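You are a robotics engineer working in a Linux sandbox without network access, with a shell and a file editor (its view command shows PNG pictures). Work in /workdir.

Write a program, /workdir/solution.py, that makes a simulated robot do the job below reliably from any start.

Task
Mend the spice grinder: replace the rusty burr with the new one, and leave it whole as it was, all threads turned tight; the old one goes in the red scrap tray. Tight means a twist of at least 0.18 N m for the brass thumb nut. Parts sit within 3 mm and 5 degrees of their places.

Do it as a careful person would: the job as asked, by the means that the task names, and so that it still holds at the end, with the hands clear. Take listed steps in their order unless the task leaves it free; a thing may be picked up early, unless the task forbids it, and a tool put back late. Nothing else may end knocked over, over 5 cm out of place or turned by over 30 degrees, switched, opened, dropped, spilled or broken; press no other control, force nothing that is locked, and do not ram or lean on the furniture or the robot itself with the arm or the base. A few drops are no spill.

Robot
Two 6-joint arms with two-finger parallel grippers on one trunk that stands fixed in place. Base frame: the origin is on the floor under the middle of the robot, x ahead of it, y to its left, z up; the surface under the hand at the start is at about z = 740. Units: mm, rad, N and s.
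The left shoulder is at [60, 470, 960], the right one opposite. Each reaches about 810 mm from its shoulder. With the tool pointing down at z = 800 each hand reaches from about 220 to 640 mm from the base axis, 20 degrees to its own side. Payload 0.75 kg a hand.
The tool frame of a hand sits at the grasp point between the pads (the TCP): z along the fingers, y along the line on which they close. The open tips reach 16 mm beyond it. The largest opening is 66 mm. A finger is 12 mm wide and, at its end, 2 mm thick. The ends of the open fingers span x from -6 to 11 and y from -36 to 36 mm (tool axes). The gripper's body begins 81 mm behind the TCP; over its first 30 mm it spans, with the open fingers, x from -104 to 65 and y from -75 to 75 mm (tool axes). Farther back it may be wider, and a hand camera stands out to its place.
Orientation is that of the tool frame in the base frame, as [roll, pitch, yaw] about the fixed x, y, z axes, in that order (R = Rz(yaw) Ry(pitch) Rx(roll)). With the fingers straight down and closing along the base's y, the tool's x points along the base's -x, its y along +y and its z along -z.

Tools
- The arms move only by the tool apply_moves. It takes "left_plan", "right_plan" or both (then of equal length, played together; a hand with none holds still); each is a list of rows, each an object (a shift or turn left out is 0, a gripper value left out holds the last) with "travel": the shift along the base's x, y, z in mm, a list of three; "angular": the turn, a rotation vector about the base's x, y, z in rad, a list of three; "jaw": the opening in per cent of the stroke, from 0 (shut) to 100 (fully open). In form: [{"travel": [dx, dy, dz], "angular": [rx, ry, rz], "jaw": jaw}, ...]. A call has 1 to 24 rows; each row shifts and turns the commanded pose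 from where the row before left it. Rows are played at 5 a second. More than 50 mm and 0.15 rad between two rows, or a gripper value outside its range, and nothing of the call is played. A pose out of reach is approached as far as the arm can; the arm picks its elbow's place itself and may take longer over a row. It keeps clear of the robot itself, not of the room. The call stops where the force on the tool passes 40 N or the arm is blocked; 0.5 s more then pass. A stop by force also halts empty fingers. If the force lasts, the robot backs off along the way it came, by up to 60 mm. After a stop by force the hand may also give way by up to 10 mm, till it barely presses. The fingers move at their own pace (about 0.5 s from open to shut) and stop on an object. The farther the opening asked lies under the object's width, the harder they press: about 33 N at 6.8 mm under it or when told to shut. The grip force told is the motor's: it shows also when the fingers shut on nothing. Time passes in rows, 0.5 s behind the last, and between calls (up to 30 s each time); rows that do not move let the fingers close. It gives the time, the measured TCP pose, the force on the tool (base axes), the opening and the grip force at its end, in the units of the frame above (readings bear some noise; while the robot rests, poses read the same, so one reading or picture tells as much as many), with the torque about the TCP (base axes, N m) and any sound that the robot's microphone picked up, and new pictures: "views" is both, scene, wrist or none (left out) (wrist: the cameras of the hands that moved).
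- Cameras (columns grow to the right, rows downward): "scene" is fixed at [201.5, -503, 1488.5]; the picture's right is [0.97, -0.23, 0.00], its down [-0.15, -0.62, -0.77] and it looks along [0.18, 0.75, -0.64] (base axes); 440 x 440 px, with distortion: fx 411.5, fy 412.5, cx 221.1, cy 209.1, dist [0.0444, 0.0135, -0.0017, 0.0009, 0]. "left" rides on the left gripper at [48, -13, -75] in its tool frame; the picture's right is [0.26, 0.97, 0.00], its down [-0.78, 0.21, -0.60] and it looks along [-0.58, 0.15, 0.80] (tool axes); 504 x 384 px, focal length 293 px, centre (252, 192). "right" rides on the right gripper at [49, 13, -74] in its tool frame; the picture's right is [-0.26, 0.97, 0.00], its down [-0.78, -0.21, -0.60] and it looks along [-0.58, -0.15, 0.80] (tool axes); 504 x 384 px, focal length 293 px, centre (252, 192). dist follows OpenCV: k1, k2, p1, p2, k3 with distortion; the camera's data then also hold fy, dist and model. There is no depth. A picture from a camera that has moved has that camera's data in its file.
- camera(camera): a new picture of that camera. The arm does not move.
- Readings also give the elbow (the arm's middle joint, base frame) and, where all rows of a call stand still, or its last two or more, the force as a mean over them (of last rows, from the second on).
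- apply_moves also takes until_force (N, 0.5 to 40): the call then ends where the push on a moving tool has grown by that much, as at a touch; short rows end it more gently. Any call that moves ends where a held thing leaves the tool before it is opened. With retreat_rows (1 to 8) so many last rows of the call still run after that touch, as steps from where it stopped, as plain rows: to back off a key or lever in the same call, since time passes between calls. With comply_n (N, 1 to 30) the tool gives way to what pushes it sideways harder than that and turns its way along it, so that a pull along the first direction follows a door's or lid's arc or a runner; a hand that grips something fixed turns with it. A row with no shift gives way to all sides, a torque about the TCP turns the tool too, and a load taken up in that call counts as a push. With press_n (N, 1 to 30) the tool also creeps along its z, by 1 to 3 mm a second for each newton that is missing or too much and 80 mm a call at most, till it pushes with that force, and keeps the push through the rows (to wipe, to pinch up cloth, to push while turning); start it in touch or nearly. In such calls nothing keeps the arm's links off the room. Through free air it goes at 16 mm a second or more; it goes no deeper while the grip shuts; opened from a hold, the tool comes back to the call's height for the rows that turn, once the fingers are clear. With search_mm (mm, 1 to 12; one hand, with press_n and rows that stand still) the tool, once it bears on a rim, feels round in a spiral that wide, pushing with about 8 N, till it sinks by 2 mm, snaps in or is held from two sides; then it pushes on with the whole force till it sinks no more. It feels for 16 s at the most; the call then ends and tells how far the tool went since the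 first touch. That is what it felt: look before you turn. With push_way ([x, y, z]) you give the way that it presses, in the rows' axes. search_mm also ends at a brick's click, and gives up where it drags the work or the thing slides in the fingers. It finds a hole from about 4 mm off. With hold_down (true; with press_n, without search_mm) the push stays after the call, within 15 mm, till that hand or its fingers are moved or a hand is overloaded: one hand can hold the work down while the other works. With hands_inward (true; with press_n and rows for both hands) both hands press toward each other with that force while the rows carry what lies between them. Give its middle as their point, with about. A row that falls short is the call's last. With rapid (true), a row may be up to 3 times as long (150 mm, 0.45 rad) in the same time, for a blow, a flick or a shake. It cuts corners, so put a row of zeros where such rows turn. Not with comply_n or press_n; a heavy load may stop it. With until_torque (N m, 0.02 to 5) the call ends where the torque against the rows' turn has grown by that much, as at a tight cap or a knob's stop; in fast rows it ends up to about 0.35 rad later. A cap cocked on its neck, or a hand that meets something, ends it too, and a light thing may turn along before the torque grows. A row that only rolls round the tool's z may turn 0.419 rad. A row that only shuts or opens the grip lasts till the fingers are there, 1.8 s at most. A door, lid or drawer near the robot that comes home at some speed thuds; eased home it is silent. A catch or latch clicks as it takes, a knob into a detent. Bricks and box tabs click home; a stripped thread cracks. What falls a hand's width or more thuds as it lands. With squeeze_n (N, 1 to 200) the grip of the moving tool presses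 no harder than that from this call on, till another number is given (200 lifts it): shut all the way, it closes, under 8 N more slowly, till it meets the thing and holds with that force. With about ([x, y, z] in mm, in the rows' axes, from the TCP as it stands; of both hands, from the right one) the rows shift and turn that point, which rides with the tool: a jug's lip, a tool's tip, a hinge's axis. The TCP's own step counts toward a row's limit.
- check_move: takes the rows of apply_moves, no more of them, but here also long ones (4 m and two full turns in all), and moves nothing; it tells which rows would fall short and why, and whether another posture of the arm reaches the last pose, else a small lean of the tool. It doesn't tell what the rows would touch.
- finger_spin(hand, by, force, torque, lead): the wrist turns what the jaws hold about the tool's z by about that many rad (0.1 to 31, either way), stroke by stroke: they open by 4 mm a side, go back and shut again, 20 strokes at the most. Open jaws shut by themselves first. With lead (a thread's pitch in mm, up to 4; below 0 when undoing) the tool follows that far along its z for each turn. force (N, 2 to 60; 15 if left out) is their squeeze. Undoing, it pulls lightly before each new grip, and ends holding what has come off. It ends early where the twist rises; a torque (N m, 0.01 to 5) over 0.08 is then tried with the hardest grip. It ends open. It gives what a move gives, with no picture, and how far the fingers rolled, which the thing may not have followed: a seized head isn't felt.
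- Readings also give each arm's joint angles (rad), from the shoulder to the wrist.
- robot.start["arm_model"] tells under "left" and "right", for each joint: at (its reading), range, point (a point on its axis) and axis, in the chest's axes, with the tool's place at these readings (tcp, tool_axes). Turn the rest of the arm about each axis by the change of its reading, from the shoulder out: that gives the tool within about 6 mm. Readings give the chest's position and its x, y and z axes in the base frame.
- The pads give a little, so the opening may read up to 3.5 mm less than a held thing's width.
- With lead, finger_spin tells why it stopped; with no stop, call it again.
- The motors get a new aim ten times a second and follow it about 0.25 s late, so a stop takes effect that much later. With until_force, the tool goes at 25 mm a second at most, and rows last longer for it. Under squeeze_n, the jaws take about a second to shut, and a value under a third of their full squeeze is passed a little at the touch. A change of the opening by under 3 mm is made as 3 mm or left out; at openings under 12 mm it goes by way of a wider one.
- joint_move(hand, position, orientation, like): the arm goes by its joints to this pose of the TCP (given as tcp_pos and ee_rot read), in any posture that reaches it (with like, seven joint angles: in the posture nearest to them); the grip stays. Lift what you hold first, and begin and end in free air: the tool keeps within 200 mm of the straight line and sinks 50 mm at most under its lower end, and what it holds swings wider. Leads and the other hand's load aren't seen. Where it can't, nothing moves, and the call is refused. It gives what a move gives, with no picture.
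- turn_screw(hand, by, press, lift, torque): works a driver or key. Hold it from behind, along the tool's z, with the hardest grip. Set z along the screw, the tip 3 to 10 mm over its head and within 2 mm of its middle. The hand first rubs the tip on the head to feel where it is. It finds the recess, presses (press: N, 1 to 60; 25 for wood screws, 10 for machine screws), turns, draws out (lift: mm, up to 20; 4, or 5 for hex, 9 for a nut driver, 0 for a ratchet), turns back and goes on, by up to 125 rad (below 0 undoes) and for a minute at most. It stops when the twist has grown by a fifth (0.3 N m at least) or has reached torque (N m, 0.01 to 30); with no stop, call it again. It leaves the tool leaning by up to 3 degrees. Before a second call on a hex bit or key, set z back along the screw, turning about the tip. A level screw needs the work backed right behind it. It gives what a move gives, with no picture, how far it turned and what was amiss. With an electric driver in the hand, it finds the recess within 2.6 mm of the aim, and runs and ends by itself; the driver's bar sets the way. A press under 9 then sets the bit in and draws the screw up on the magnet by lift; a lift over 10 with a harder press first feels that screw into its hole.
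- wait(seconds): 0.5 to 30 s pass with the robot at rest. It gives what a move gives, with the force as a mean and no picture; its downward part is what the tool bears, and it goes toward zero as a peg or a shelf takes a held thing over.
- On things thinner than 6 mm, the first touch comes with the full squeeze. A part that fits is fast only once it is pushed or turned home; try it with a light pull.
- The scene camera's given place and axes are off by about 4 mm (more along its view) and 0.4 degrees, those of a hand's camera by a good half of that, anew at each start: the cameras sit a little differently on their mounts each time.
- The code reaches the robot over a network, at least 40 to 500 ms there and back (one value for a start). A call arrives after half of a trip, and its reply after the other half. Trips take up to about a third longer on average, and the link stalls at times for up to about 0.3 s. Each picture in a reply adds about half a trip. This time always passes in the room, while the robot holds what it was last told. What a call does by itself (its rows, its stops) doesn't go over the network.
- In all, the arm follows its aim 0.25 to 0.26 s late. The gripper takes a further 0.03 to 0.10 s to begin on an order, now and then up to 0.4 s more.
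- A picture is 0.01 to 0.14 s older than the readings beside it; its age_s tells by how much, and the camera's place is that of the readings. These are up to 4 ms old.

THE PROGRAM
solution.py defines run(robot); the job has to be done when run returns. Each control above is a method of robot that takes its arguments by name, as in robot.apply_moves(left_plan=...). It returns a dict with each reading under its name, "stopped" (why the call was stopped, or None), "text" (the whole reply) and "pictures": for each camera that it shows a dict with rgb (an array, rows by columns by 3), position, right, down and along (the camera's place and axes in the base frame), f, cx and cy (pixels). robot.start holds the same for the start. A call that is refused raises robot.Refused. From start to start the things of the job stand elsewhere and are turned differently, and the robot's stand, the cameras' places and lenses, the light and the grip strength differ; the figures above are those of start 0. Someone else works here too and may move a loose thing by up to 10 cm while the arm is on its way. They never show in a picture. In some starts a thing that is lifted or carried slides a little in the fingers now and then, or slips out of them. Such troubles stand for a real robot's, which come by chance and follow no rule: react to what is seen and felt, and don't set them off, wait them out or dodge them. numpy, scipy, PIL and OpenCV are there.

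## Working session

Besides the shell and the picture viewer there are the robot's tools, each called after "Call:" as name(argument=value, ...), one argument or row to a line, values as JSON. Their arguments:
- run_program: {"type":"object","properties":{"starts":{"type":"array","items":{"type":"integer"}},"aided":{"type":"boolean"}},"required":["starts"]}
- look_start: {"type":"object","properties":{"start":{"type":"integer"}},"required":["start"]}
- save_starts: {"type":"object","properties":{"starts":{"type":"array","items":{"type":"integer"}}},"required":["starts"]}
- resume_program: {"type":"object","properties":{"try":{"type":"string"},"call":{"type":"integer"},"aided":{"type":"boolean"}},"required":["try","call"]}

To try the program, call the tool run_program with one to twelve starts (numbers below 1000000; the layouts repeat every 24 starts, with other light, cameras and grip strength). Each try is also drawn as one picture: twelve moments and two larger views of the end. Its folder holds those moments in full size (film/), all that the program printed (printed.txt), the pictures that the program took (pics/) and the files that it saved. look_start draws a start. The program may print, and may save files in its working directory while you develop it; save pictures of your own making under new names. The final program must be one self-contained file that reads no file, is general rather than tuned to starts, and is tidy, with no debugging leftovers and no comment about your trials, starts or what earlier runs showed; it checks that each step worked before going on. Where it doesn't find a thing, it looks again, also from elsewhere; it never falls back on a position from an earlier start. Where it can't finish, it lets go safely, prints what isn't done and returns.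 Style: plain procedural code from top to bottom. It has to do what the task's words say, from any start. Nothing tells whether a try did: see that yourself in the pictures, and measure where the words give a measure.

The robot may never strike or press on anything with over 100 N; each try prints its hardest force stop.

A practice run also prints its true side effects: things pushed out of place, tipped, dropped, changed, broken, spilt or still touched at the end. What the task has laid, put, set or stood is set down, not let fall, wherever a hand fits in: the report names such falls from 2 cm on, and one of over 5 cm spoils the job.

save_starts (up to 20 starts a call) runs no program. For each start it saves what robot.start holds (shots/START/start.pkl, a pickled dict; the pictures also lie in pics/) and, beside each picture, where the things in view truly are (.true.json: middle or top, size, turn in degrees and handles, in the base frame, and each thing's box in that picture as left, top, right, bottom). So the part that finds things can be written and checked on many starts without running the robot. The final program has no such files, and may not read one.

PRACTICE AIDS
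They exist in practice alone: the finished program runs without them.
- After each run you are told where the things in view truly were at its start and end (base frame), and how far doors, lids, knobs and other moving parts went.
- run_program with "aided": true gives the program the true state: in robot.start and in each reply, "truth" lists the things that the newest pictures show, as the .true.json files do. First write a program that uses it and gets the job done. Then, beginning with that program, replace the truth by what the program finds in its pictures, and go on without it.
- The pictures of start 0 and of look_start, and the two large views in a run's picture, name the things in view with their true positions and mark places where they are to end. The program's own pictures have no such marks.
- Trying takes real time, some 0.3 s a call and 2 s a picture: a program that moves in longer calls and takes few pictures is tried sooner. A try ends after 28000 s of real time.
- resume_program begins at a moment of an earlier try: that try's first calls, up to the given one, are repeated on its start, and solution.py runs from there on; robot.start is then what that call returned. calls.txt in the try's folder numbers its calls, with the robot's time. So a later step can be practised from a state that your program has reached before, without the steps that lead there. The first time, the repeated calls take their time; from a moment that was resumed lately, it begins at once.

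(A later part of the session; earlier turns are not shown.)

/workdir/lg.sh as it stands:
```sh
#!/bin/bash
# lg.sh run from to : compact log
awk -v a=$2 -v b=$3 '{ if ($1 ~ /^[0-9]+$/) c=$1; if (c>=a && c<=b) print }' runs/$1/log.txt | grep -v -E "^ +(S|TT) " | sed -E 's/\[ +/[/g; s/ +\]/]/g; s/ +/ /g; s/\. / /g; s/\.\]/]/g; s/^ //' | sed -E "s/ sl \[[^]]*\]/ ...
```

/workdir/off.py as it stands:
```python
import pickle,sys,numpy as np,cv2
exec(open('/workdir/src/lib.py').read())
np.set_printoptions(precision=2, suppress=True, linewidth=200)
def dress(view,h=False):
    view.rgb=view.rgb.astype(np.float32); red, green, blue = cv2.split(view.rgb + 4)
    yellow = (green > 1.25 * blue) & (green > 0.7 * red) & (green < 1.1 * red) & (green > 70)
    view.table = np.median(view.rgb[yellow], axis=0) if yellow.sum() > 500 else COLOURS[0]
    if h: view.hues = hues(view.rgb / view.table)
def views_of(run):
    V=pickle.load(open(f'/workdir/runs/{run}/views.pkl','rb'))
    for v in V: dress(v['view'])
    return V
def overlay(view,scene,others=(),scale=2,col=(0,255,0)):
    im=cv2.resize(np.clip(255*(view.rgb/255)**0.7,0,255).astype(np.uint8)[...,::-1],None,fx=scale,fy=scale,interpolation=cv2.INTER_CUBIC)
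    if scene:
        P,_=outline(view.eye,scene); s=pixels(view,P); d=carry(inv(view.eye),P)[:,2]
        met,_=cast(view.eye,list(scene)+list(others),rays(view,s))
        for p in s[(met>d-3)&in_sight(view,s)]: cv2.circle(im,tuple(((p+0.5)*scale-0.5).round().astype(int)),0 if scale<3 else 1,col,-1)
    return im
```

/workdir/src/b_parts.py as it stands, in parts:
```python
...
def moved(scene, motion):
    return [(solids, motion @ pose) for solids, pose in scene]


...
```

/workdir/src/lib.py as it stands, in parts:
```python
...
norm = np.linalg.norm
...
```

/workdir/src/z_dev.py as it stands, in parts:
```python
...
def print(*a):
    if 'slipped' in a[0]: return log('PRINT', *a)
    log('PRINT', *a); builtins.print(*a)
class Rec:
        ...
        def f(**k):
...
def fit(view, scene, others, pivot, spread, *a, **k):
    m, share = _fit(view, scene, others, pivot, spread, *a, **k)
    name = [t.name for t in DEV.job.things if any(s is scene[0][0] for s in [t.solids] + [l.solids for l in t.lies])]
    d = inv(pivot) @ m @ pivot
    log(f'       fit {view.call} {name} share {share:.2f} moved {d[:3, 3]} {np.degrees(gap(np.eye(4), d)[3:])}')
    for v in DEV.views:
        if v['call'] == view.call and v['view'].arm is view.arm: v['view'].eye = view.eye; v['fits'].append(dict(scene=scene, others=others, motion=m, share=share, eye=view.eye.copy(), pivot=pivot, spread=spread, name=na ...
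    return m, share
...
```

```bash
cd /workdir; sed -n '578,638p' runs/026_start37/log.txt | grep -v "stops so far" | cut -c1-190
```

```text
 432  931.2 l back_off/persist [390.3 156.7 997.3] q5 0.32 w 41.5 F [ 0.4 -0.1 -0.3] M [-2 -4 -3] sl [ -6 -33 -21   0 -15   0] 
 433  932.9 l set_jaw/reach_for [390.8 156.4 999.6] q5 0.32 w 48.5 F [ 0.2 -1.1 -1.6] M [3 2 0] sl [ -5 -30 -18  -1 -14   1] 
 434  934.3 l travel/reach_for [393.2 156.3 999.6] q5 0.33 w 48.5 F [ 0.3 -0.2  1.5] M [ 2  4 -3] sl [  0 -17  -2   2 -21   6] 
 435  935.5 l reset_aim/reach_for [393.5 156.4 996. ] q5 0.33 w 48.5 F [1.  0.2 0.5] M [ 1 -3 -4] sl [ 1 -8  0 -1  0 -1] 
 436  936.6 l steady_look/reach_for [393.4 156.5 995.7] q5 0.33 w 48.5 F [-0.5  0.3  1.3] M [-4  2  0] sl [ 1 -7 -2 -1  1 -1] 
       fit 437 ['grinder'] share 0.54 moved [ 0.1 -0.1  0.6] [ 0.  -0.  -0.1]
 438  939.4 l reach_for/take [390.6 156.2 962. ] q5 0.33 w 48.5 F [-0.3 -0.4  1. ] M [6 1 4] sl [ 7 -2 -7  1  4  1] 
 439  941.3 l reach_for/take [391.  154.3 940.9] q5 0.33 w 48.5 F [-0.1 -0.3  0.2] M [1 3 0] sl [ 7 -5 -2 -2 -2  3] 
 440  942.5 l steady_look/reach_for [390.8 154.4 940.5] q5 0.33 w 48.5 F [-0.4 -0.8  0.5] M [ 3 -1 -5] sl [ 6 -5 -4 -2 -1  3] 
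       fit 441 ['grinder'] share 0.40 moved [-0.5 -0.1  0.8] [-0.1 -0.1 -0.7]
       fit 441 ['grinder'] share 0.39 moved [-0.4  0.   0.8] [-0.2 -0.1 -0.1]
 442  946.8 l set_jaw/close_on [390.4 154.8 939.7] q5 0.33 w 20.5 F [-0.1  0.3  0.9] M [-1 -6 -4] sl [ 6 -8 -2  0 -5  2] 
 443  949.0 l draw_off/take [389.6 155.2 951.6] q5 0.33 w 20.5 F [-0.4 -0.3 -1.7] M [ 2  5 -4] sl [  5 -36 -17   2  -5   0] rel [ -1.2   0.4 192.7] [0.5 0.9 0.5]
 444  950.3 l draw_off/take [389.5 152.9 960.3] q5 0.33 w 20.5 F [ 0.2 -0.8 -1.8] M [ 8  7 -4] sl [  2 -34 -18  -1  -1   0] rel [  0.   -2.1 201.4] [-0.4 -0.3  0.5]
 445  952.0 l draw_off/take [390.3 155.5 973.8] q5 0.33 w 20.5 F [ 0.3  0.1 -2.5] M [-2  7 -3] sl [  1 -31 -27  -2   7   0] rel [ -0.2   0.8 214.9] [ 0.3 -0.3  0.3]
 446  953.4 l travel/slide_on [389.5 154.2 985.4] q5 0.32 w 20.5 F [-0.7  0.7 -1.9] M [1 5 0] sl [ -2 -29 -29   5   8  -5] rel [ -0.6  -0.8 226.5] [ 0.  -0.1  0. ]
 447  954.5 l steady_look/slide_on [389.5 154.1 985.8] q5 0.32 w 20.5 F [-1.1  0.5 -2.1] M [3 6 1] sl [ -2 -28 -29   5   9  -5] rel [ -0.5  -0.8 226.9] [ 0.  -0.2  0. ]
       T grinder crank [  3.1  -0.9 -11. ] tool [-3.3  0.3 11. ] yaw 0.7 tilt 9 vs 0.2
       fit 448 ['grinder'] share 0.61 moved [0.1 0.4 0.5] [-0.1  0.2  0.7]
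 449  956.9 l settle/slide_on [392.6 153.8 979.9] q5 0.32 w 20.5 F [-0.2  0.3  0.6] M [ 5  5 -3] sl [ -5 -11   1   2  -5   6] rel [  2.5  -0.7 220.5] [-0.4 -0.9 -0.3]
 450  958.2 l settle/slide_on [391.3 157.1 968.1] q5 0.33 w 20.5 F [ 0.4  0.7 -0.5] M [ 5  7 -3] sl [ 1 -6 -6  1  3  6] rel [ -0.1   2.1 208.7] [ 0.3 -0.2  0.2]
 451  959.8 l nudge/settle [389.4 157.  966.2] q5 0.33 w 20.5 F [-1.4  1.8 -0.8] M [1 4 0] sl [  4  -8 -18   0   3   1] rel [ -2.    1.2 206.8] [0.2 0.5 0.5]
 452  961.3 l nudge/settle [389.4 156.7 966.7] q5 0.33 w 20.5 F [-2.   1.3 -4.1] M [ 3  4 -1] sl [  6 -18 -19  -5  -2  -3] rel [ -2.    1.  207.3] [0.2 0.7 0.5]
 453  962.9 l nudge/settle [390.5 155.8 967.9] q5 0.33 w 20.5 F [-1.7  1.4 -2.6] M [5 7 3] sl [  5 -23 -19   0  -2  -6] rel [ -0.5   0.7 208.6] [0.5 0.2 0.2]
 454  964.4 l nudge/settle [390.3 153.7 970.4] q5 0.33 w 20.5 F [-0.5 -0.6 -1. ] M [11  5  1] sl [  4 -27 -10  -1 -10  -6] rel [  0.1  -1.5 211. ] [-0.   0.2  0. ]
 455  966.0 l nudge/settle [391.1 152.9 970.5] q5 0.33 w 20.5 F [ 1.8 -0.7 -0.8] M [ 4 11  1] sl [  0 -31  -2  -5  -8  -1] rel [  1.2  -2.  211.1] [-0.2 -0.2 -0.3]
 456  967.3 l steady_look/slide_on [391.  153.  970.6] q5 0.33 w 20.5 F [ 0.6 -1.3 -1.3] M [7 7 5] sl [  0 -30  -3  -5  -8  -1] rel [  1.1  -2.  211.2] [-0.1 -0.2 -0.3]
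       T grinder crank [  2.2  -0.8 -11.8] tool [-2.5  0.1 11.7] yaw 0.3 tilt 10 vs 0.3
       fit 457 ['grinder'] share 0.52 moved [0.1 0.1 0.8] [-0.1  0.2  0.1]
 458  969.7 l settle/slide_on [391.7 154.9 963.5] q5 0.33 w 20.5 F [ 1.8 -1.9 -1.4] M [ 3 11 -3] sl [  0 -31  -3   0  -3   5] rel [  1.4   0.1 203.8] [ 0.2 -0.5 -0.2]
 459  971.2 l nudge/settle [389.8 154.1 962.7] q5 0.33 w 20.5 F [ 2.  -1.4 -1.3] M [ 5  6 -3] sl [ -1 -31  -6   0   1   5] rel [ -0.1  -1.4 203. ] [-0.1 -0.2 -0.1]
 460  972.8 l nudge/settle [389.1 155.1 963.1] q5 0.33 w 20.5 F [ 0.3 -0.1 -2.8] M [ 4 10  1] sl [ -3 -31 -13  -4  -1   5] rel [ -1.3  -0.7 203.4] [-0.   0.1 -0. ]
 461  974.5 l nudge/settle [390.  155.5 963.2] q5 0.33 w 20.5 F [ 0.4 -0.4 -1.5] M [-1 11  0] sl [ -3 -30 -18  -2   2   2] rel [ -0.5   0.1 203.5] [ 0.2 -0.2  0.1]
   STOP 462 stopped in row 10 (left hand): the force on the tool changed by as much as was asked; the commanded pose now lies on the row's line, as far along as the tool got
 462  977.7 l lower/slide_on [390.3 155.5 943.9] q5 0.34 w 20.5 F [ 0.9 -0.8 -1.1] M [-7  0  1] sl [ -3 -30 -17  -1   1   2] rel [ -0.    0.3 184.2] [ 0.1 -0.3  0.3]
   STOP 463 stopped in row 4 (left hand): the force on the tool changed by as much as was asked; the commanded pose now lies on the row's line, as far along as the tool got
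 463  979.4 l lower/slide_on [389.7 156.4 945.3] q5 0.34 w 20.5 F [-1.4  1.1 -0.7] M [-3  3  0] sl [ -3 -31 -17  -1   1   2] rel [ -1.2   0.9 185.6] [0.4 0.2 0.3]
 464  985.4 l feel_round/slide_on [390.  155.5 941. ] q5 0.33 w 20.5 F [ 3.8 -4.9 -6.5] M [-15 -12  -2] sl [ -3 -40 -17  -3   7   3] rel [ -0.6   0.2 181.3] [0.3 0.4 0.3]
   STOP 465 stopped in row 5 (left hand): the force on the tool changed by as much as was asked; the commanded pose now lies on the row's line, as far along as the tool got
 465  987.8 l lower/slide_on [390.1 155.7 935.7] q5 0.33 w 20.5 F [-1.5 -0.2  1.2] M [ 1  0 -3] sl [ -3 -40 -16  -3   7   3] rel [ -0.5   0.4 176. ] [ 0.2  0.1 -0.1]
   STOP 466 stopped in row 4 (left hand): the force on the tool changed by as much as was asked; the commanded pose now lies on the row's line, as far along as the tool got
 466  989.5 l lower/slide_on [389.9 155.8 935.7] q5 0.33 w 20.5 F [ 0.9 -1.3 -1.3] M [-3 -3 -2] sl [ -3 -41 -16  -3   6   3] rel [ -0.7   0.4 176. ] [ 0.2  0.  -0.1]
 467  995.3 l feel_round/slide_on [389.6 155.8 935.7] q5 0.33 w 20.5 F [ 1.6 -2.4 -4.4] M [-6 -5  0] sl [ -4 -37 -22  -1  14  -2] rel [ -0.8   0.4 176. ] [ 0.2 -0.2  0. ]
   STOP 468 stopped in row 4 (left hand): the force on the tool changed by as much as was asked; the commanded pose now lies on the row's line, as far along as the tool got
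 468  997.1 l lower/slide_on [389.7 155.7 935.5] q5 0.33 w 20.5 F [ 1.4 -2.  -4.2] M [-6 -6 -2] sl [ -4 -37 -22  -1  13  -2] rel [ -0.8   0.3 175.8] [ 0.3  0.  -0. ]
 469 1002.9 l feel_round/slide_on [389.6 156.  935.2] q5 0.33 w 20.5 F [ 3.4 -3.2 -4.9] M [-10 -12   2] sl [ -2 -40 -18  -5   7   0] rel [ -1.1   0.5 175.4] [0.3 0.4 0.1]
   STOP 470 stopped in row 3 (left hand): the force on the tool changed by as much as was asked; the commanded pose now lies on the row's line, as far along as the tool got
 470 1004.7 l lower/slide_on [389.8 156.  934.9] q5 0.33 w 20.5 F [ 1.8 -1.6 -0.8] M [-6  3  1] sl [ -2 -41 -17  -5   6   0] rel [ -0.9   0.6 175.1] [0.3 0.3 0.1]
 471 1010.5 l feel_round/slide_on [389.4 156.1 934.7] q5 0.33 w 20.5 F [ 3.  -4.3 -4. ] M [-11  -8  -5] sl [ -3 -39 -20  -2   9   0] rel [ -1.3   0.6 175. ] [ 0.4  0.2 -0.1]
   STOP 472 stopped in row 3 (left hand): the force on the tool changed by as much as was asked; the commanded pose now lies on the row's line, as far along as the tool got
 472 1012.3 l lower/slide_on [389.7 156.  934.6] q5 0.33 w 20.5 F [-0.5 -0.6  1.6] M [ 1  2 -1] sl [ -3 -39 -20  -2   9   0] rel [ -1.    0.6 174.9] [ 0.4  0.1 -0.1]
 473 1013.9 l set_jaw/let_go [389.7 156.  934.6] q5 0.33 w 41.5 F [ 0.9 -0.7 -0.2] M [-1  8  3] sl [ -3 -39 -20  -2   9   0] 
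 474 1015.6 l check_seat/mount [387.3 157.1 974.5] q5 0.33 w 41.5 F [ 0.1 -0.3 -0.6] M [ 0 -3  3] sl [ -6 -49 -39  -1  12  -1] 
 475 1016.8 l steady_look/check_seat [387.4 157.1 975. ] q5 0.33 w 41.5 F [ 0.4  1.2 -1.8] M [-3 -4  2] sl [ -6 -49 -37  -1  11  -1] 
       fit 476 ['grinder'] share 0.48 moved [0.9 0.4 0.5] [-0.  -0.   0.2]
       fit 476 ['crank'] share 0.58 moved [ 0.3 -0.1  0.5] [ 0.2  0.7 -0.1]
       fit 476 ['crank'] share 0.87 moved [0.4 0.2 4.2] [0.  9.8 0.8]
       fit 476 ['crank'] share 0.57 moved [ 0.  -0.1 -2.9] [ 0.1  1.  -0.1]
       fit 476 ['crank'] share 0.58 moved [-0.1 -0.1 -3.7] [ 0.2  1.1 -0.2]
 477 1019.9 l check_seat/mount [387.8 156.9 977.3] q5 0.33 w 41.5 F [-0.4  0.4 -1.6] M [-3 -4 -1] sl [ -5 -48 -35  -2  10  -1] 
== done crank: call 477 t 1019.9 real 1817 cpu 118
```

```bash
cd /workdir; sed -n '640,800p' runs/026_start37/log.txt | grep -v "stops so far" | grep -v "nudge/settle" | grep -v steady_look | cut -c1-170 | awk 'NR<6 || NR>14'
```

```text
      S rusty burr tray [ 473.3 -268.   746.3] yaw 179.1 tilt 0.4
      S new burr grinder [389.4 155.8 840.5] yaw 68.3 tilt 0.5
      S hopper grinder [389.4 155.8 840.5] yaw -21.7 tilt 0.0
      S crank grinder [389.4 155.8 912.5] yaw -21.7 tilt 0.0
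      S thumb nut table [443.4 313.7 740. ] yaw 146.0 tilt 0.0
       TT leaflet [681.0, 147.0, 873.0] -90.0 0 [740.0, 1005.0]
       TT red scrap tray [470.0, -270.0, 755.0] -90.0 0 [740.0, 770.0]
 478 1021.5 l set_jaw/reach_for [387.9 156.8 977.8] q5 0.33 w 52.5 F [ 0.2 -1.1 -0.5] M [-4 -4 -3] sl [ -5 -49 -33  -2   8  -1] 
 479 1024.7 l travel/reach_for [451.2 314.2 819. ] q5 0.26 w 52.5 F [ 0.5 -1.   1.7] M [ 3 -2 -3] sl [ -3 -40   5   5   0  -4] 
 480 1025.9 l reset_aim/reach_for [448.9 315.1 815. ] q5 0.26 w 52.5 F [-0.6  0.1  0.7] M [-2 -2 -1] sl [ 0 -8 -3  0 -1 -1] 
       fit 482 ['thumb nut'] share 0.61 moved [ 3.3 -0.8  0.2] [ 0.1  0.  -3.6]
       fit 482 ['thumb nut'] share 0.62 moved [-0.   0.6  0.8] [ 0.   0.  -4.9]
 483 1029.5 l reach_for/take [444.3 315.1 782. ] q5 0.02 w 52.5 F [ 0.4 -0.1  1.7] M [2 1 1] sl [ 6 -3 -7  4  5 -7] 
 485 1032.4 l settle/reach_for [446.9 312.5 783.5] q5 0.02 w 52.5 F [-0.5  0.6 -0.3] M [-1  4 -5] sl [  7 -21 -10  -3  -5   7] 
 486 1034.6 l reach_for/take [446.1 312.4 762.6] q5 0.03 w 52.5 F [ 0.3 -0.9  0.6] M [ 2  3 -1] sl [ 4 -5 -1  1  0  1] 
       fit 488 ['thumb nut'] share 0.71 moved [-0.2  1.   1. ] [-0.  -0.  -6.4]
 489 1037.9 l settle/reach_for [443.2 312.6 758.6] q5 -0.09 w 52.5 F [-2.2  0.4  1.2] M [ 5 -6  3] sl [ -6  -8 -13   2   1  -7] 
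 494 1045.9 l set_jaw/close_on [446.9 314.8 760.2] q5 -0.09 w 25.1 F [1.2 0.6 0.5] M [2 4 1] sl [  1 -27  -7   3  -1  -3] 
 495 1047.5 l take/deliver [446.1 314.8 787.7] q5 -0.09 w 25.1 F [ 0.5 -0.5 -2.3] M [ 0 -5  1] sl [  0 -29 -18   4   9  -3] 
 496 1051.3 l travel/slide_on [391.8 158.  991.8] q5 -0.21 w 25.1 F [-0.1  0.4 -0.4] M [1 0 4] sl [ 8 -5 -5 -1  1  2] rel [  1.4   2.9 232. ] [ -0.5  -0.3 119.9]
       T brass thumb nut [-1.2  0.5  1.4] tool [ 1.1 -0.6 -1.4] yaw 165.8 tilt 1 vs 0.5
       fit 498 ['grinder'] share 0.47 moved [0.1 0.3 0.5] [0.  0.1 0.1]
 499 1055.0 l settle/slide_on [388.9 156.3 970.9] q5 -0.20 w 25.1 F [ 0.7 -0.2  0.4] M [ 3  4 -7] sl [ 7 -4 -7 -3  1  9] rel [ -1.1   0.2 211.1] [  0.1  -0.2 119.8]
       T brass thumb nut [-0.5  0.9  1.8] tool [ 1.   0.1 -1.8] yaw 165.6 tilt 1 vs 0.2
       fit 507 ['grinder'] share 0.46 moved [ 0.5 -0.1  0.4] [ 0.  -0.1 -0.1]
 508 1068.4 l settle/slide_on [390.2 155.1 966.5] q5 -0.19 w 25.1 F [ 1.8 -1.8 -0.9] M [ 1  1 -1] sl [ -3 -27   1   3  -6  -5] rel [  0.6  -0.6 206.8] [ -0.3  -0.1 120.1]
 515 1080.6 l lower/slide_on [390.1 155.3 947.6] q5 -0.20 w 25.2 F [-1.3 -0.2  4.2] M [13 -6 -2] sl [ -5  -3 -10  -2   1   1] rel [  0.6  -0.4 188. ] [ -0.3  -0.4 120. ]
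 516 1082.0 l ease/let_go [390.  155.3 947.7] q5 -0.20 w 25.1 F [-1.8 -2.2 -2.4] M [  2 -37   1] sl [ -5  -7 -21  -2  16   0] rel [  0.5  -0.5 188.1] [ -0.3  -0.4 120. ]
 517 1083.6 l set_jaw/let_go [389.5 155.9 948. ] q5 -0.20 w 46.1 F [-0.9 -0.7 -0.4] M [-4 -2  4] sl [ -4  -8 -19  -3   8   1] 
 518 1085.4 l check_seat/mount [388.6 155.8 992.6] q5 -0.20 w 46.1 F [-0.1  0.3 -0.9] M [ 0  0 -2] sl [ -6 -23 -29  -1   5   0] 
       fit 520 ['grinder'] share 0.41 moved [ 0.2 -0.2  0.3] [-0.1  0.1  1.3]
       fit 520 ['thumb nut'] share 0.70 moved [-0.7  0.1  4.5] [-0.1  0.   5.9]
       fit 520 ['thumb nut'] share 0.75 moved [ 0.1  0.9 -3.2] [-0.3  0.1 -0.2]
       fit 520 ['thumb nut'] share 0.76 moved [-0.1  0.6  0.8] [-0.3  0.1 -3.8]
 521 1089.4 l check_seat/mount [389.4 156.  994.3] q5 -0.20 w 46.1 F [-0.1  0.1 -2. ] M [-1 -6  4] sl [ -5 -24 -23   0   1   1] 
 522 1091.0 l set_jaw/reach_for [389.5 156.  995.9] q5 -0.20 w 52.1 F [ 0.8 -0.4 -0.5] M [2 2 0] sl [ -5 -23 -19  -1  -3   1] 
 523 1092.4 l travel/reach_for [ 391.2  156.7 1002.9] q5 -0.17 w 52.1 F [-0.9  0.2 -1.1] M [-3  1 -1] sl [ -5 -24 -29   3   8  -1] 
 524 1093.7 l reset_aim/reach_for [391.5 156.6 998.6] q5 -0.17 w 52.1 F [0.3 1.  1.2] M [ 0  0 -2] sl [  0 -11   3   0  -5  -1] 
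       fit 526 ['grinder'] share 0.50 moved [ 0.1 -0.   0.7] [ 0.1 -0.   0. ]
 527 1097.5 l reach_for/mount [389.5 157.  974.6] q5 -0.18 w 52.1 F [0.3 0.3 0.4] M [2 2 3] sl [ 7 -8  3  0 -7  1] 
 528 1099.4 l reach_for/mount [389.8 157.2 949.4] q5 -0.18 w 52.1 F [-0.2 -0.4  0.5] M [ 1  1 -3] sl [ 7 -6 -1 -1 -5  1] 
       fit 530 ['grinder'] share 0.49 moved [0.2 0.3 0.9] [ 0.1 -0.3 -0.2]
 536 1112.2 l roll/regrip_nut [389.  153.4 951.5] q5 2.58 w 52.1 F [ 1.3 -1.5  0. ] M [-3  1 -3] sl [ -5 -29  -5   0  -2  15] 
       fit 538 ['grinder'] share 0.55 moved [-1.1 -1.   0.5] [ 0.3 -0.3 -0.8]
 540 1117.7 l set_jaw/close_on [389.5 155.7 952.1] q5 2.59 w 27.1 F [-0.8  1.7  0.7] M [-4 -3  0] sl [ -4 -17 -14  -1  -1   0] 
 541 1121.3 l roll/tighten [389.7 155.4 951.8] q5 -2.60 w 27.1 F [0.2 0.4 1. ] M [21  4  6] sl [ -5 -19 -12   0  -1  -7] rel [  0.7   0.5 190. ] [-0.2  0.3 62.4]
 542 1122.9 l set_jaw/let_go [390.6 154.9 952. ] q5 -2.61 w 46.1 F [ 0.3 -1.2  0.7] M [0 2 0] sl [ -4 -17 -14  -1   5   3] 
 543 1126.5 l roll/regrip_nut [389.9 156.  952.1] q5 2.60 w 46.1 F [-0.1  0.1 -0.9] M [ 0  1 -2] sl [ -4 -17 -13   1  -1   3] 
       fit 545 ['grinder'] share 0.53 moved [-0.6 -0.2  0.7] [ 0.1 -0.2 -0.3]
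 548 1133.7 l set_jaw/close_on [389.4 157.  950.7] q5 2.60 w 26.1 F [ 0.  -0.6  0.6] M [-2 -7  4] sl [-5 -8 -6  1  1 -2] 
 549 1137.3 l roll/tighten [386.9 155.5 949.6] q5 -2.59 w 25.3 F [-0.8 -0.7  2.4] M [10  4  1] sl [ -8  -9  -9  -5   0 -15] rel [ -1.6  -0.9 188.3] [-0.1  0.6 62.7]
 550 1138.8 l set_jaw/let_go [389.2 157.1 949.9] q5 -2.60 w 46.3 F [ 1.  -0.8  0.2] M [3 0 2] sl [-3 -9 -7 -4  1  0] 
 551 1142.5 l roll/regrip_nut [388.8 158.  948.7] q5 2.60 w 46.3 F [-0.7  1.5 -0.5] M [-6 -2  3] sl [ -3 -10 -11  -1   1   2] 
       fit 553 ['grinder'] share 0.54 moved [-1.2 -0.8  0.6] [ 0.4 -0.2  0.1]
 556 1149.5 l set_jaw/close_on [389.5 154.4 949.5] q5 2.61 w 26.9 F [-0.5  1.1  0.6] M [ 1  2 -1] sl [  2 -10 -14   1  -1   3] 
 557 1153.1 l roll/tighten [390.  155.1 949.1] q5 -2.58 w 26.9 F [-2.8  1.9 -0.6] M [ 27 -11   6] sl [  3 -12 -12   4  -4 -14] rel [  0.4   0.7 188.2] [-0.1  0.5 63. ]
 558 1154.7 l set_jaw/let_go [390.2 154.8 949.2] q5 -2.58 w 45.9 F [-1.5  1.4  0.8] M [1 6 0] sl [  3 -13 -11   4  -4  -7] 
 559 1158.2 l roll/regrip_nut [390.3 153.9 949.2] q5 2.58 w 45.9 F [-1.1  2.3  0.1] M [-2  1 -1] sl [  3 -13 -10   1  -1  11] 
       fit 561 ['grinder'] share 0.50 moved [-0.2 -0.5  0.7] [ 0.2 -0.3 -0.4]
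 566 1168.8 l set_jaw/close_on [388.5 157.1 947.1] q5 2.58 w 26.4 F [ 1.7 -4.   0.2] M [11  1 -5] sl [ -9 -30  -4   1  -2  -2] 
 567 1172.4 l roll/tighten [382.5 154.1 946.7] q5 -2.61 w 25.3 F [-2.5 -2.   0.5] M [40  2  6] sl [-18 -29  -8  -8  -8 -10] rel [ -4.8  -3.2 187.4] [-0.3  1.1 62.1]
 568 1174.0 l set_jaw/let_go [388.6 159.3 946.6] q5 -2.62 w 46.3 F [ 0.6  0.  -1.9] M [-4  0  1] sl [ -5 -28  -9   1  -2  -1] 
 569 1177.6 l roll/regrip_nut [389.1 158.7 947.3] q5 2.59 w 46.3 F [ 1.7 -1.9  0.2] M [ 1  2 -2] sl [ -4 -25 -10   0   3  11] 
       fit 571 ['grinder'] share 0.24 moved [-1.9 -0.5  1.1] [ 0.  -0.2 -0.3]
       fit 571 ['grinder'] share 0.36 moved [-1.2 -1.4 -0.8] [-0.  -0.4  1.6]
 575 1186.9 l set_jaw/close_on [384.8 155.6 947. ] q5 2.60 w 26.9 F [-0.8  1.5  0.8] M [-6  1  3] sl [  0 -11 -16  -1  -1   2] 
 576 1190.4 l roll/tighten [383.6 154.2 946.7] q5 -2.58 w 26.8 F [-1.2 -0.8  0.6] M [16  5  8] sl [ -4 -14 -13  -2  -3 -12] rel [ -1.8  -2.7 186.6] [ 0.1  0.2 62.6]
 577 1192.0 l set_jaw/let_go [383.8 154.2 946.8] q5 -2.60 w 45.8 F [-2.   1.5 -0.2] M [-6 -5  3] sl [ -4 -14 -13  -2  -3   3] 
 578 1195.5 l roll/regrip_nut [384.9 153.2 946.8] q5 2.59 w 45.8 F [ 0.8 -0.9  0.7] M [-4  1  0] sl [ -4 -15 -11  -1   2  14] 
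       fit 580 ['grinder'] share 0.58 moved [-0.9 -2.2  0.6] [0.2 0.1 0.4]
 581 1199.3 l set_jaw/close_on [385.4 153.  946.8] q5 2.60 w 25.9 F [ 0.3 -2.3 -0.4] M [  3 -21  -2] sl [ -4 -15 -11   0   5   3] 
 582 1202.9 l roll/tighten [386.5 153.4 946.4] q5 -2.59 w 25.3 F [ 2.  -2.4 -0.4] M [23  8  7] sl [ -1 -14 -13   0   9  -8] rel [  0.7   0.1 185.8] [-0.6 -0.2 62.8]
 583 1204.5 l set_jaw/let_go [386.1 154.2 946.4] q5 -2.60 w 46.3 F [ 0.4 -0.8 -0.4] M [-5 -1  1] sl [  0 -15 -12  -1   4   6] 
 584 1208.0 l roll/regrip_nut [385.4 155.2 946.4] q5 2.59 w 46.3 F [-2.   1.8 -0.4] M [-3 -4 -3] sl [ -1 -14 -13   1  -1  16] 
       fit 586 ['grinder'] share 0.48 moved [ 0.4 -0.4  0.7] [-0.1 -0.2  0.5]
 587 1211.8 l set_jaw/close_on [384.9 155.1 946.8] q5 2.60 w 26.8 F [-2.1  1.5  0.3] M [ -3 -11   6] sl [ -1 -16 -10   0  -6   7] 
 589 1220.1 l roll/tighten [383.8 153.8 946.4] q5 -2.59 w 26.7 F [-1.6 -0.1  2.9] M [18  0  9] sl [ -4 -15 -12  -3  -3  -8] rel [ -0.5  -0.4 185. ] [ 0.3  0.2 62.8]
 590 1221.5 l ease/let_go [383.7 153.8 946.4] q5 -2.59 w 26.7 F [-0.7  0.1 -3.7] M [-11  -6   5] sl [ -4 -18 -19  -2   6  -8] rel [ -0.6  -0.4 185. ] [ 0.4  0.3 62.7]
 591 1223.1 l set_jaw/let_go [383.1 154.8 947.5] q5 -2.60 w 45.6 F [-2.   0.8 -0.7] M [ 0 -3  1] sl [ -3 -18 -15  -3  -5   3] 
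 592 1226.8 l roll/regrip_nut [384.4 154.1 947.7] q5 2.58 w 45.6 F [-0.7  1.  -0.3] M [ 0 -1  2] sl [ -4 -18 -15   0   2  16] 
       fit 594 ['grinder'] share 0.61 moved [-0.6 -0.1  0.6] [ 0.2 -0.3 -0.1]
 598 1235.7 l set_jaw/close_on [385.7 152.7 946.1] q5 2.59 w 26.2 F [-0.1 -0.9  3.6] M [ 4  1 -3] sl [-3 -6 -6 -2  3  5] 
   STOP 599 stopped in row 16 (left hand): the torque grew by the amount asked; the commanded pose is now the measured one
 599 1240.1 l roll/tighten [384.8 153.9 945.6] q5 0.10 w 25.3 F [-0.5 -0.9  0.7] M [ -3  -1 -20] sl [-3 -7 -5 -1  3  5] rel [  0.5   0.1 183.9] [  -0.8   -0.1 -142.6]
 600 1241.3 l roll/feels_tight [384.9 153.9 945.6] q5 0.08 w 25.2 F [0.6 0.4 1.5] M [12  3 32] sl [ -3  -7  -5  -2   3 -28] rel [  0.6   0.1 183.9] [  -0.8   -0.1 -143.6]
 601 1242.5 l roll/feels_tight [384.7 154.  945.6] q5 0.03 w 25.3 F [-0.5 -0.3 -1.6] M [  6 -10  33] sl [ -3  -7  -5  -1   2 -25] rel [  0.3   0.1 184. ] [  -0.8    0.  -
 602 1243.7 l roll/feels_tight [384.9 153.9 945.6] q5 -0.02 w 25.3 F [-0.2  0.2  1.3] M [11 -2 41] sl [ -2  -7  -4  -3   2 -27] rel [  0.5   0.1 183.9] [  -0.9    0.  -14
 603 1245.3 l set_jaw/let_go [385.3 153.5 945.5] q5 -0.03 w 46.3 F [-0.1 -1.   1.2] M [1 6 1] sl [ -2  -7  -6  -3   7 -11] 
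 604 1247.1 l check_seat/mount [384.  154.1 986.2] q5 -0.03 w 46.3 F [-0.8 -0.4 -0.7] M [-2  0  4] sl [ -4 -23 -11  -2  -1 -10] 
       fit 606 ['grinder'] share 0.59 moved [-1.2  0.3  0.6] [0.1 0.1 0.3]
       fit 606 ['thumb nut'] share 0.78 moved [0.3 0.  1.7] [-0.1  0.1 -0.8]
       fit 606 ['thumb nut'] share 0.81 moved [ 0.7 -0.2 -8.2] [-0.1  0.   0.3]
       fit 606 ['thumb nut'] share 0.81 moved [ 0.5 -0.1 -3.7] [-0.1  0.  -0.4]
 607 1251.1 l check_seat/mount [384.5 153.6 988.4] q5 -0.03 w 46.3 F [ 0.  -0.8 -1.2] M [0 0 0] sl [ -4 -21  -7  -1  -2 -10] 
== done thumb nut: call 607 t 1251.1 real 2064 cpu 128
      S grinder table [384.1 154.6 740.6] yaw -24.6 tilt 0.2
      S rusty burr tray [ 473.3 -268.   746.3] yaw 179.1 tilt 0.4
      S new burr grinder [384.4 154.4 840.6] yaw 65.4 tilt 0.5
      S hopper grinder [384.4 154.4 840.6] yaw -24.6 tilt 0.2
```

```bash
cd /workdir; ./lg.sh 026_start48 454 490 190 | grep -v "stops so far" | grep -v "   S \|   TT"
```

```text
455 975.3 l set_jaw/reach_for [405.2 269.5 834.6] q5 -0.01 w 52.0 F [0.9 0.9 0] M [2 2 -5] 
457 984.1 l travel/reach_for [428.2 305.1 797.8] q5 -2.48 w 52.0 F [-0.9 -0.4 -0.3] M [-1 3 -9] 
458 985.4 l reset_aim/reach_for [427.6 305.5 795.3] q5 -2.48 w 52.0 F [-0.5 -0.4 0.3] M [1 2 -3] 
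459 986.5 l steady_look/reach_for [427.4 305.5 795.1] q5 -2.48 w 52.0 F [0.4 -0.1 0.3] M [-5 0 -2] 
fit 460 ['thumb nut'] share 0.57 moved [0.7 9.1 1.2] [-0.1 -0.1 -0.1]
fit 460 ['thumb nut'] share 0.49 moved [2.1 11.7 3.2] [-0.1 0 0.7]
461 989.5 l set_jaw/reach_for [426.8 305.5 794.6] q5 -2.48 w 52.0 F [-0.2 0.1 0.8] M [-3 -2 3] 
462 991.7 l travel/reach_for [442.4 316.6 792.3] q5 -2.49 w 52.0 F [-1.5 0.4 0.6] M [-2 -4 0] 
463 992.9 l reset_aim/reach_for [441.4 317.1 788.9] q5 -2.48 w 52.0 F [0.4 -0.2 -0.8] M [-3 4 -4] 
464 994.1 l steady_look/reach_for [441.1 317.1 788.7] q5 -2.48 w 52.0 F [0.7 0.5 1.4] M [0 0 -1] 
fit 465 ['thumb nut'] share 0.40 moved [6.1 1.7 3] [-0 -0 6.9]
fit 465 ['thumb nut'] share 0.65 moved [4.3 8.1 1.4] [-0.1 -0 -3.4]
466 996.8 l reach_for/take [432.5 292.1 774.4] q5 -2.50 w 52.0 F [0.4 0 1.2] M [1 -1 -2] 
467 998.4 l nudge/settle [432.6 290.8 773.5] q5 -2.50 w 52.0 F [-0.5 0.6 0.5] M [2 2 2] 
468 1000.0 l nudge/settle [433.1 290.7 773.3] q5 -2.50 w 52.0 F [0.7 -0.1 -0.3] M [1 -3 5] 
469 1002.2 l reach_for/take [424 277.2 762.9] q5 -2.52 w 52.0 F [0.4 0.3 0.7] M [2 3 0] 
470 1003.4 l steady_look/reach_for [423.8 277.2 762.7] q5 -2.52 w 52.0 F [0.5 0.8 0.9] M [3 2 -2] 
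fit 471 ['thumb nut'] share 0.42 moved [3.7 4.4 0.8] [0.1 -0.1 -0.5]
fit 471 ['thumb nut'] share 0.56 moved [-2.5 -5.4 -1.5] [0.1 -0.2 9]
472 1006.3 l reach_for/take [443.3 306.3 788] q5 -2.48 w 52.0 F [0.7 0.6 -1.4] M [-1 -2 2] 
473 1008.2 l set_jaw/reach_for [444.2 306.3 788.5] q5 -2.48 w 52.0 F [-0.8 0.1 -1.8] M [-1 -3 2] 
474 1010.3 l travel/reach_for [434.4 301.9 798.7] q5 -2.46 w 52.0 F [2 -0.6 -2] M [-4 2 -3] 
475 1011.6 l reset_aim/reach_for [431.1 302.9 794.2] q5 -2.46 w 52.0 F [-0.9 0.5 0.4] M [1 -2 2] 
476 1012.8 l steady_look/reach_for [430.7 303 793.9] q5 -2.46 w 52.0 F [-2 0.8 0.3] M [-1 -6 4] 
fit 477 ['thumb nut'] share 0.53 moved [1.7 6.2 1.7] [-0.1 0 -0.6]
478 1015.5 l set_jaw/reach_for [431 302.9 793.8] q5 -2.46 w 52.0 F [-1 -0.7 2.2] M [-1 -1 4] 
479 1017.1 l travel/reach_for [432.3 315.7 791.6] q5 -2.46 w 52.0 F [2.6 -0.4 -1.2] M [3 6 -2] 
480 1018.4 l reset_aim/reach_for [431.4 316 788.9] q5 -2.46 w 52.0 F [0.7 0 0] M [-2 0 0] 
481 1019.6 l steady_look/reach_for [430.8 316.6 788.2] q5 -2.46 w 52.0 F [-0.6 -0.6 0.5] M [-1 0 -4] 
fit 482 ['thumb nut'] share 0.62 moved [1.5 5.4 0.4] [-0 -0.1 -0]
483 1022.3 l reach_for/take [423.7 291.8 773.6] q5 -2.48 w 52.0 F [-1.3 -0.1 1] M [-2 8 -2] 
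484 1023.9 l nudge/settle [426.2 291.5 774.7] q5 -2.49 w 52.0 F [-2.3 -0.5 0.9] M [1 1 6] 
485 1026.0 l reach_for/take [422 274.9 762.8] q5 -2.52 w 52.0 F [0.8 -0.3 -0.3] M [2 5 -3] 
486 1027.2 l steady_look/reach_for [421.8 274.8 762.5] q5 -2.52 w 52.0 F [0.4 0.4 1.2] M [1 1 -3] 
fit 487 ['thumb nut'] share 0.72 moved [-4.4 -12.6 -2.3] [0.2 -0.1 19.6]
488 1031.2 l reach_for/take [433.6 308.8 788.5] q5 -2.48 w 52.0 F [-0.5 -0.2 -0.5] M [-1 -4 1] 
PRINT the fingers did not get round the thumb nut; trying again
489 1033.8 l back_off/persist [433.2 309.2 899.2] q5 -2.29 w 52.0 F [-0.5 0.4 -1.5] M [-3 -5 2] 
== lost thumb nut: call 489 t 1033.8 real 1774 cpu 118
LOST at [55.1 167.8 18.1]
```

```bash
cd /workdir; cat ov.py | head -40; python3 ov.py 026_start48 1 3 460 465 471 477 482 487
```

```text
exec(open('/workdir/off.py').read())
# ov.py run scale cols call[:fit] ...
V={v['call']:v for v in views_of(sys.argv[1])}; sc=float(sys.argv[2]); cols=int(sys.argv[3]); ims=[]
for a in sys.argv[4:]:
    v=V[int(a)]; view=v['view']; view.eye=v['eye']
    im=overlay(view,[],scale=sc); last={}
    for f in v['fits']: last[tuple(f['name'])]=f
    for k,f in enumerate(last.values()):
        view.eye=f['eye']; sc_=moved(f['scene'],f['motion'])
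        P,_=outline(view.eye,sc_); s=pixels(view,P); d=carry(inv(view.eye),P)[:,2]
        met,_=cast(view.eye,list(sc_)+list(f['others']),rays(view,s))
        for p in s[(met>d-3)&in_sight(view,s)]: cv2.circle(im,tuple(((p+0.5)*sc-0.5).round().astype(int)),0,[(0,255,0),(255,255,0),(255,0,255)][k%3],-1)
        cv2.putText(im,f"{f['name']} {f['share']:.2f}",(3,30+14*k),0,0.45,(255,255,0))
    cv2.putText(im,a,(3,14),0,0.5,(255,255,0)); ims.append(im)
while len(ims)%cols: ims.append(ims[0]*0)
cv2.imwrite('/tmp/ov.png',np.vstack([np.hstack(ims[i:i+cols]) for i in range(0,len(ims),cols)]))
```

View /tmp/ov.png

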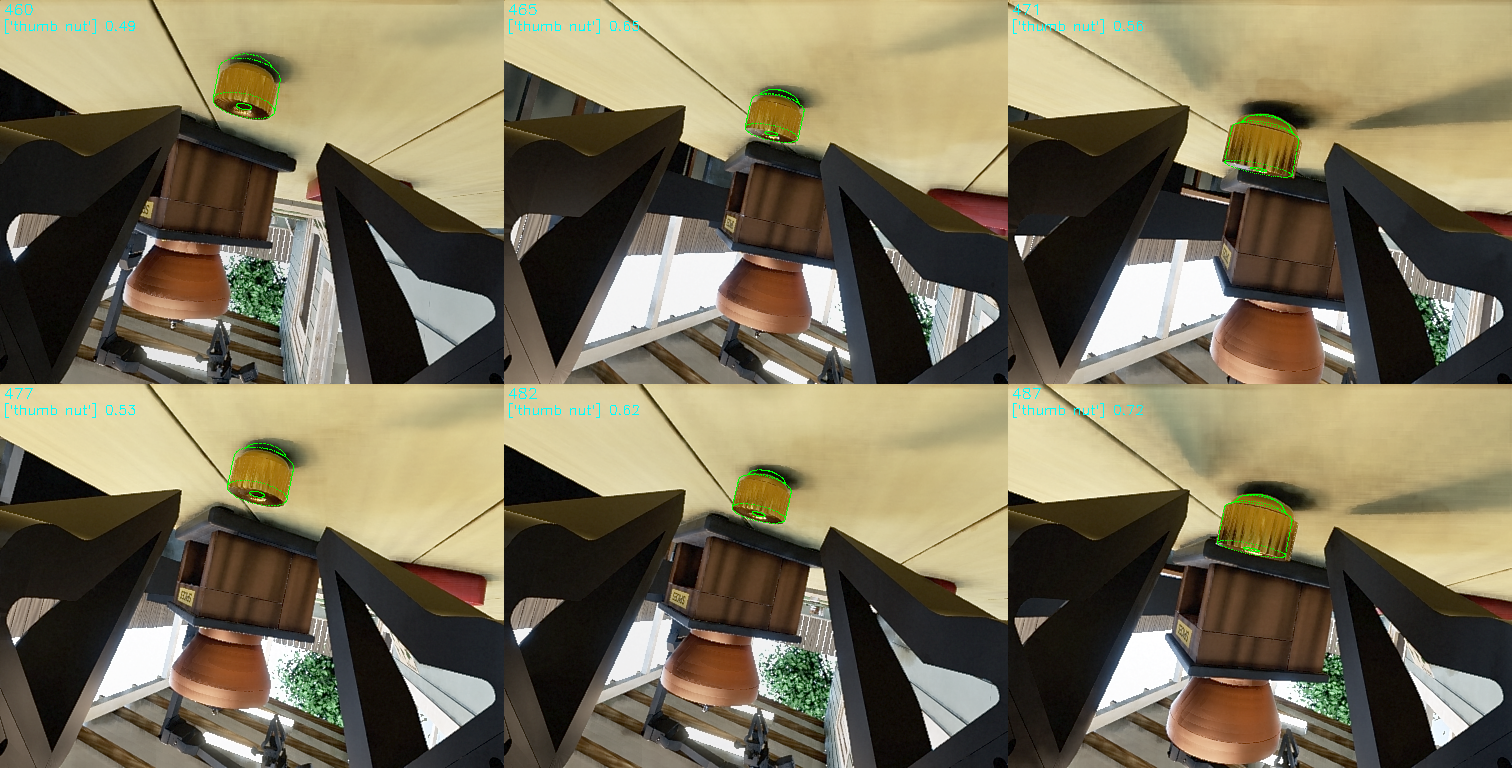

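```bash
cd /workdir; cat off.py; cat > /tmp/g1.py <<'E'
exec(open('/workdir/off.py').read())
V={v['call']:v for v in views_of('026_start48')}
for c in (460,465,471,477,482,487):
    v=V[c]; view=v['view']; view.eye=v['eye']; f=v['fits'][-1]
    out=[]
    for zs in (1,2,3,5):
        pose=f['motion']@f['scene'][0][1]; 
        piv=f['pivot']
        m,sh=fit(view,f['scene'],f['others'],piv,(10,10,zs,0.005,0.005,0.1))
        m2,sh=fit(view,moved(f['scene'],m),f['others'],m@piv,(10,10,zs,0.005,0.005,0.1))
        out.append(f"{(m@piv)[:3,3].round(1)} {sh:.2f}")
    d=piv[:3,3]-view.eye[:3,3]
    print(c,round(d[2]/norm(d),2),*out)
E
python3 /tmp/g1.py
```

```text
import pickle,sys,numpy as np,cv2
exec(open('/workdir/src/lib.py').read())
np.set_printoptions(precision=2, suppress=True, linewidth=200)
def dress(view,h=False):
    view.rgb=view.rgb.astype(np.float32); red, green, blue = cv2.split(view.rgb + 4)
    yellow = (green > 1.25 * blue) & (green > 0.7 * red) & (green < 1.1 * red) & (green > 70)
    view.table = np.median(view.rgb[yellow], axis=0) if yellow.sum() > 500 else COLOURS[0]
    if h: view.hues = hues(view.rgb / view.table)
def views_of(run):
    V=pickle.load(open(f'/workdir/runs/{run}/views.pkl','rb'))
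    for v in V: dress(v['view'])
    return V
def overlay(view,scene,others=(),scale=2,col=(0,255,0)):
    im=cv2.resize(np.clip(255*(view.rgb/255)**0.7,0,255).astype(np.uint8)[...,::-1],None,fx=scale,fy=scale,interpolation=cv2.INTER_CUBIC)
    if scene:
        P,_=outline(view.eye,scene); s=pixels(view,P); d=carry(inv(view.eye),P)[:,2]
        met,_=cast(view.eye,list(scene)+list(others),rays(view,s))
        for p in s[(met>d-3)&in_sight(view,s)]: cv2.circle(im,tuple(((p+0.5)*scale-0.5).round().astype(int)),0 if scale<3 else 1,col,-1)
    return im
460 -0.41 [417.5 277.2 753.7] 0.58 [418.2 282.1 755.8] 0.50 [418.7 283.  756.1] 0.50 [419.1 283.9 756.4] 0.51
465 -0.32 [420.6 272.6 751.9] 0.52 [420.7 272.8 752. ] 0.59 [422.6 276.2 753.1] 0.53 [422.9 277.2 753.4] 0.51
471 -0.24 [413.2 259.7 749. ] 0.59 [412.7 258.7 748.6] 0.53 [412.8 259.2 748.7] 0.64 [412.4 258.3 748.5] 0.63
477 -0.4 [418.2 272.9 752.2] 0.50 [419.6 277.1 753.8] 0.55 [420.5 279.2 754.6] 0.51 [421.7 282.  755.6] 0.49
482 -0.33 [417.2 269.7 750.9] 0.57 [417.3 269.9 751. ] 0.47 [417.3 269.9 751. ] 0.55 [417.3 269.9 751. ] 0.50
487 -0.25 [413.4 258.2 748.5] 0.73 [413.  257.2 748.2] 0.74 [412.9 257.1 748.2] 0.75 [413.  257.2 748.2] 0.74
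```

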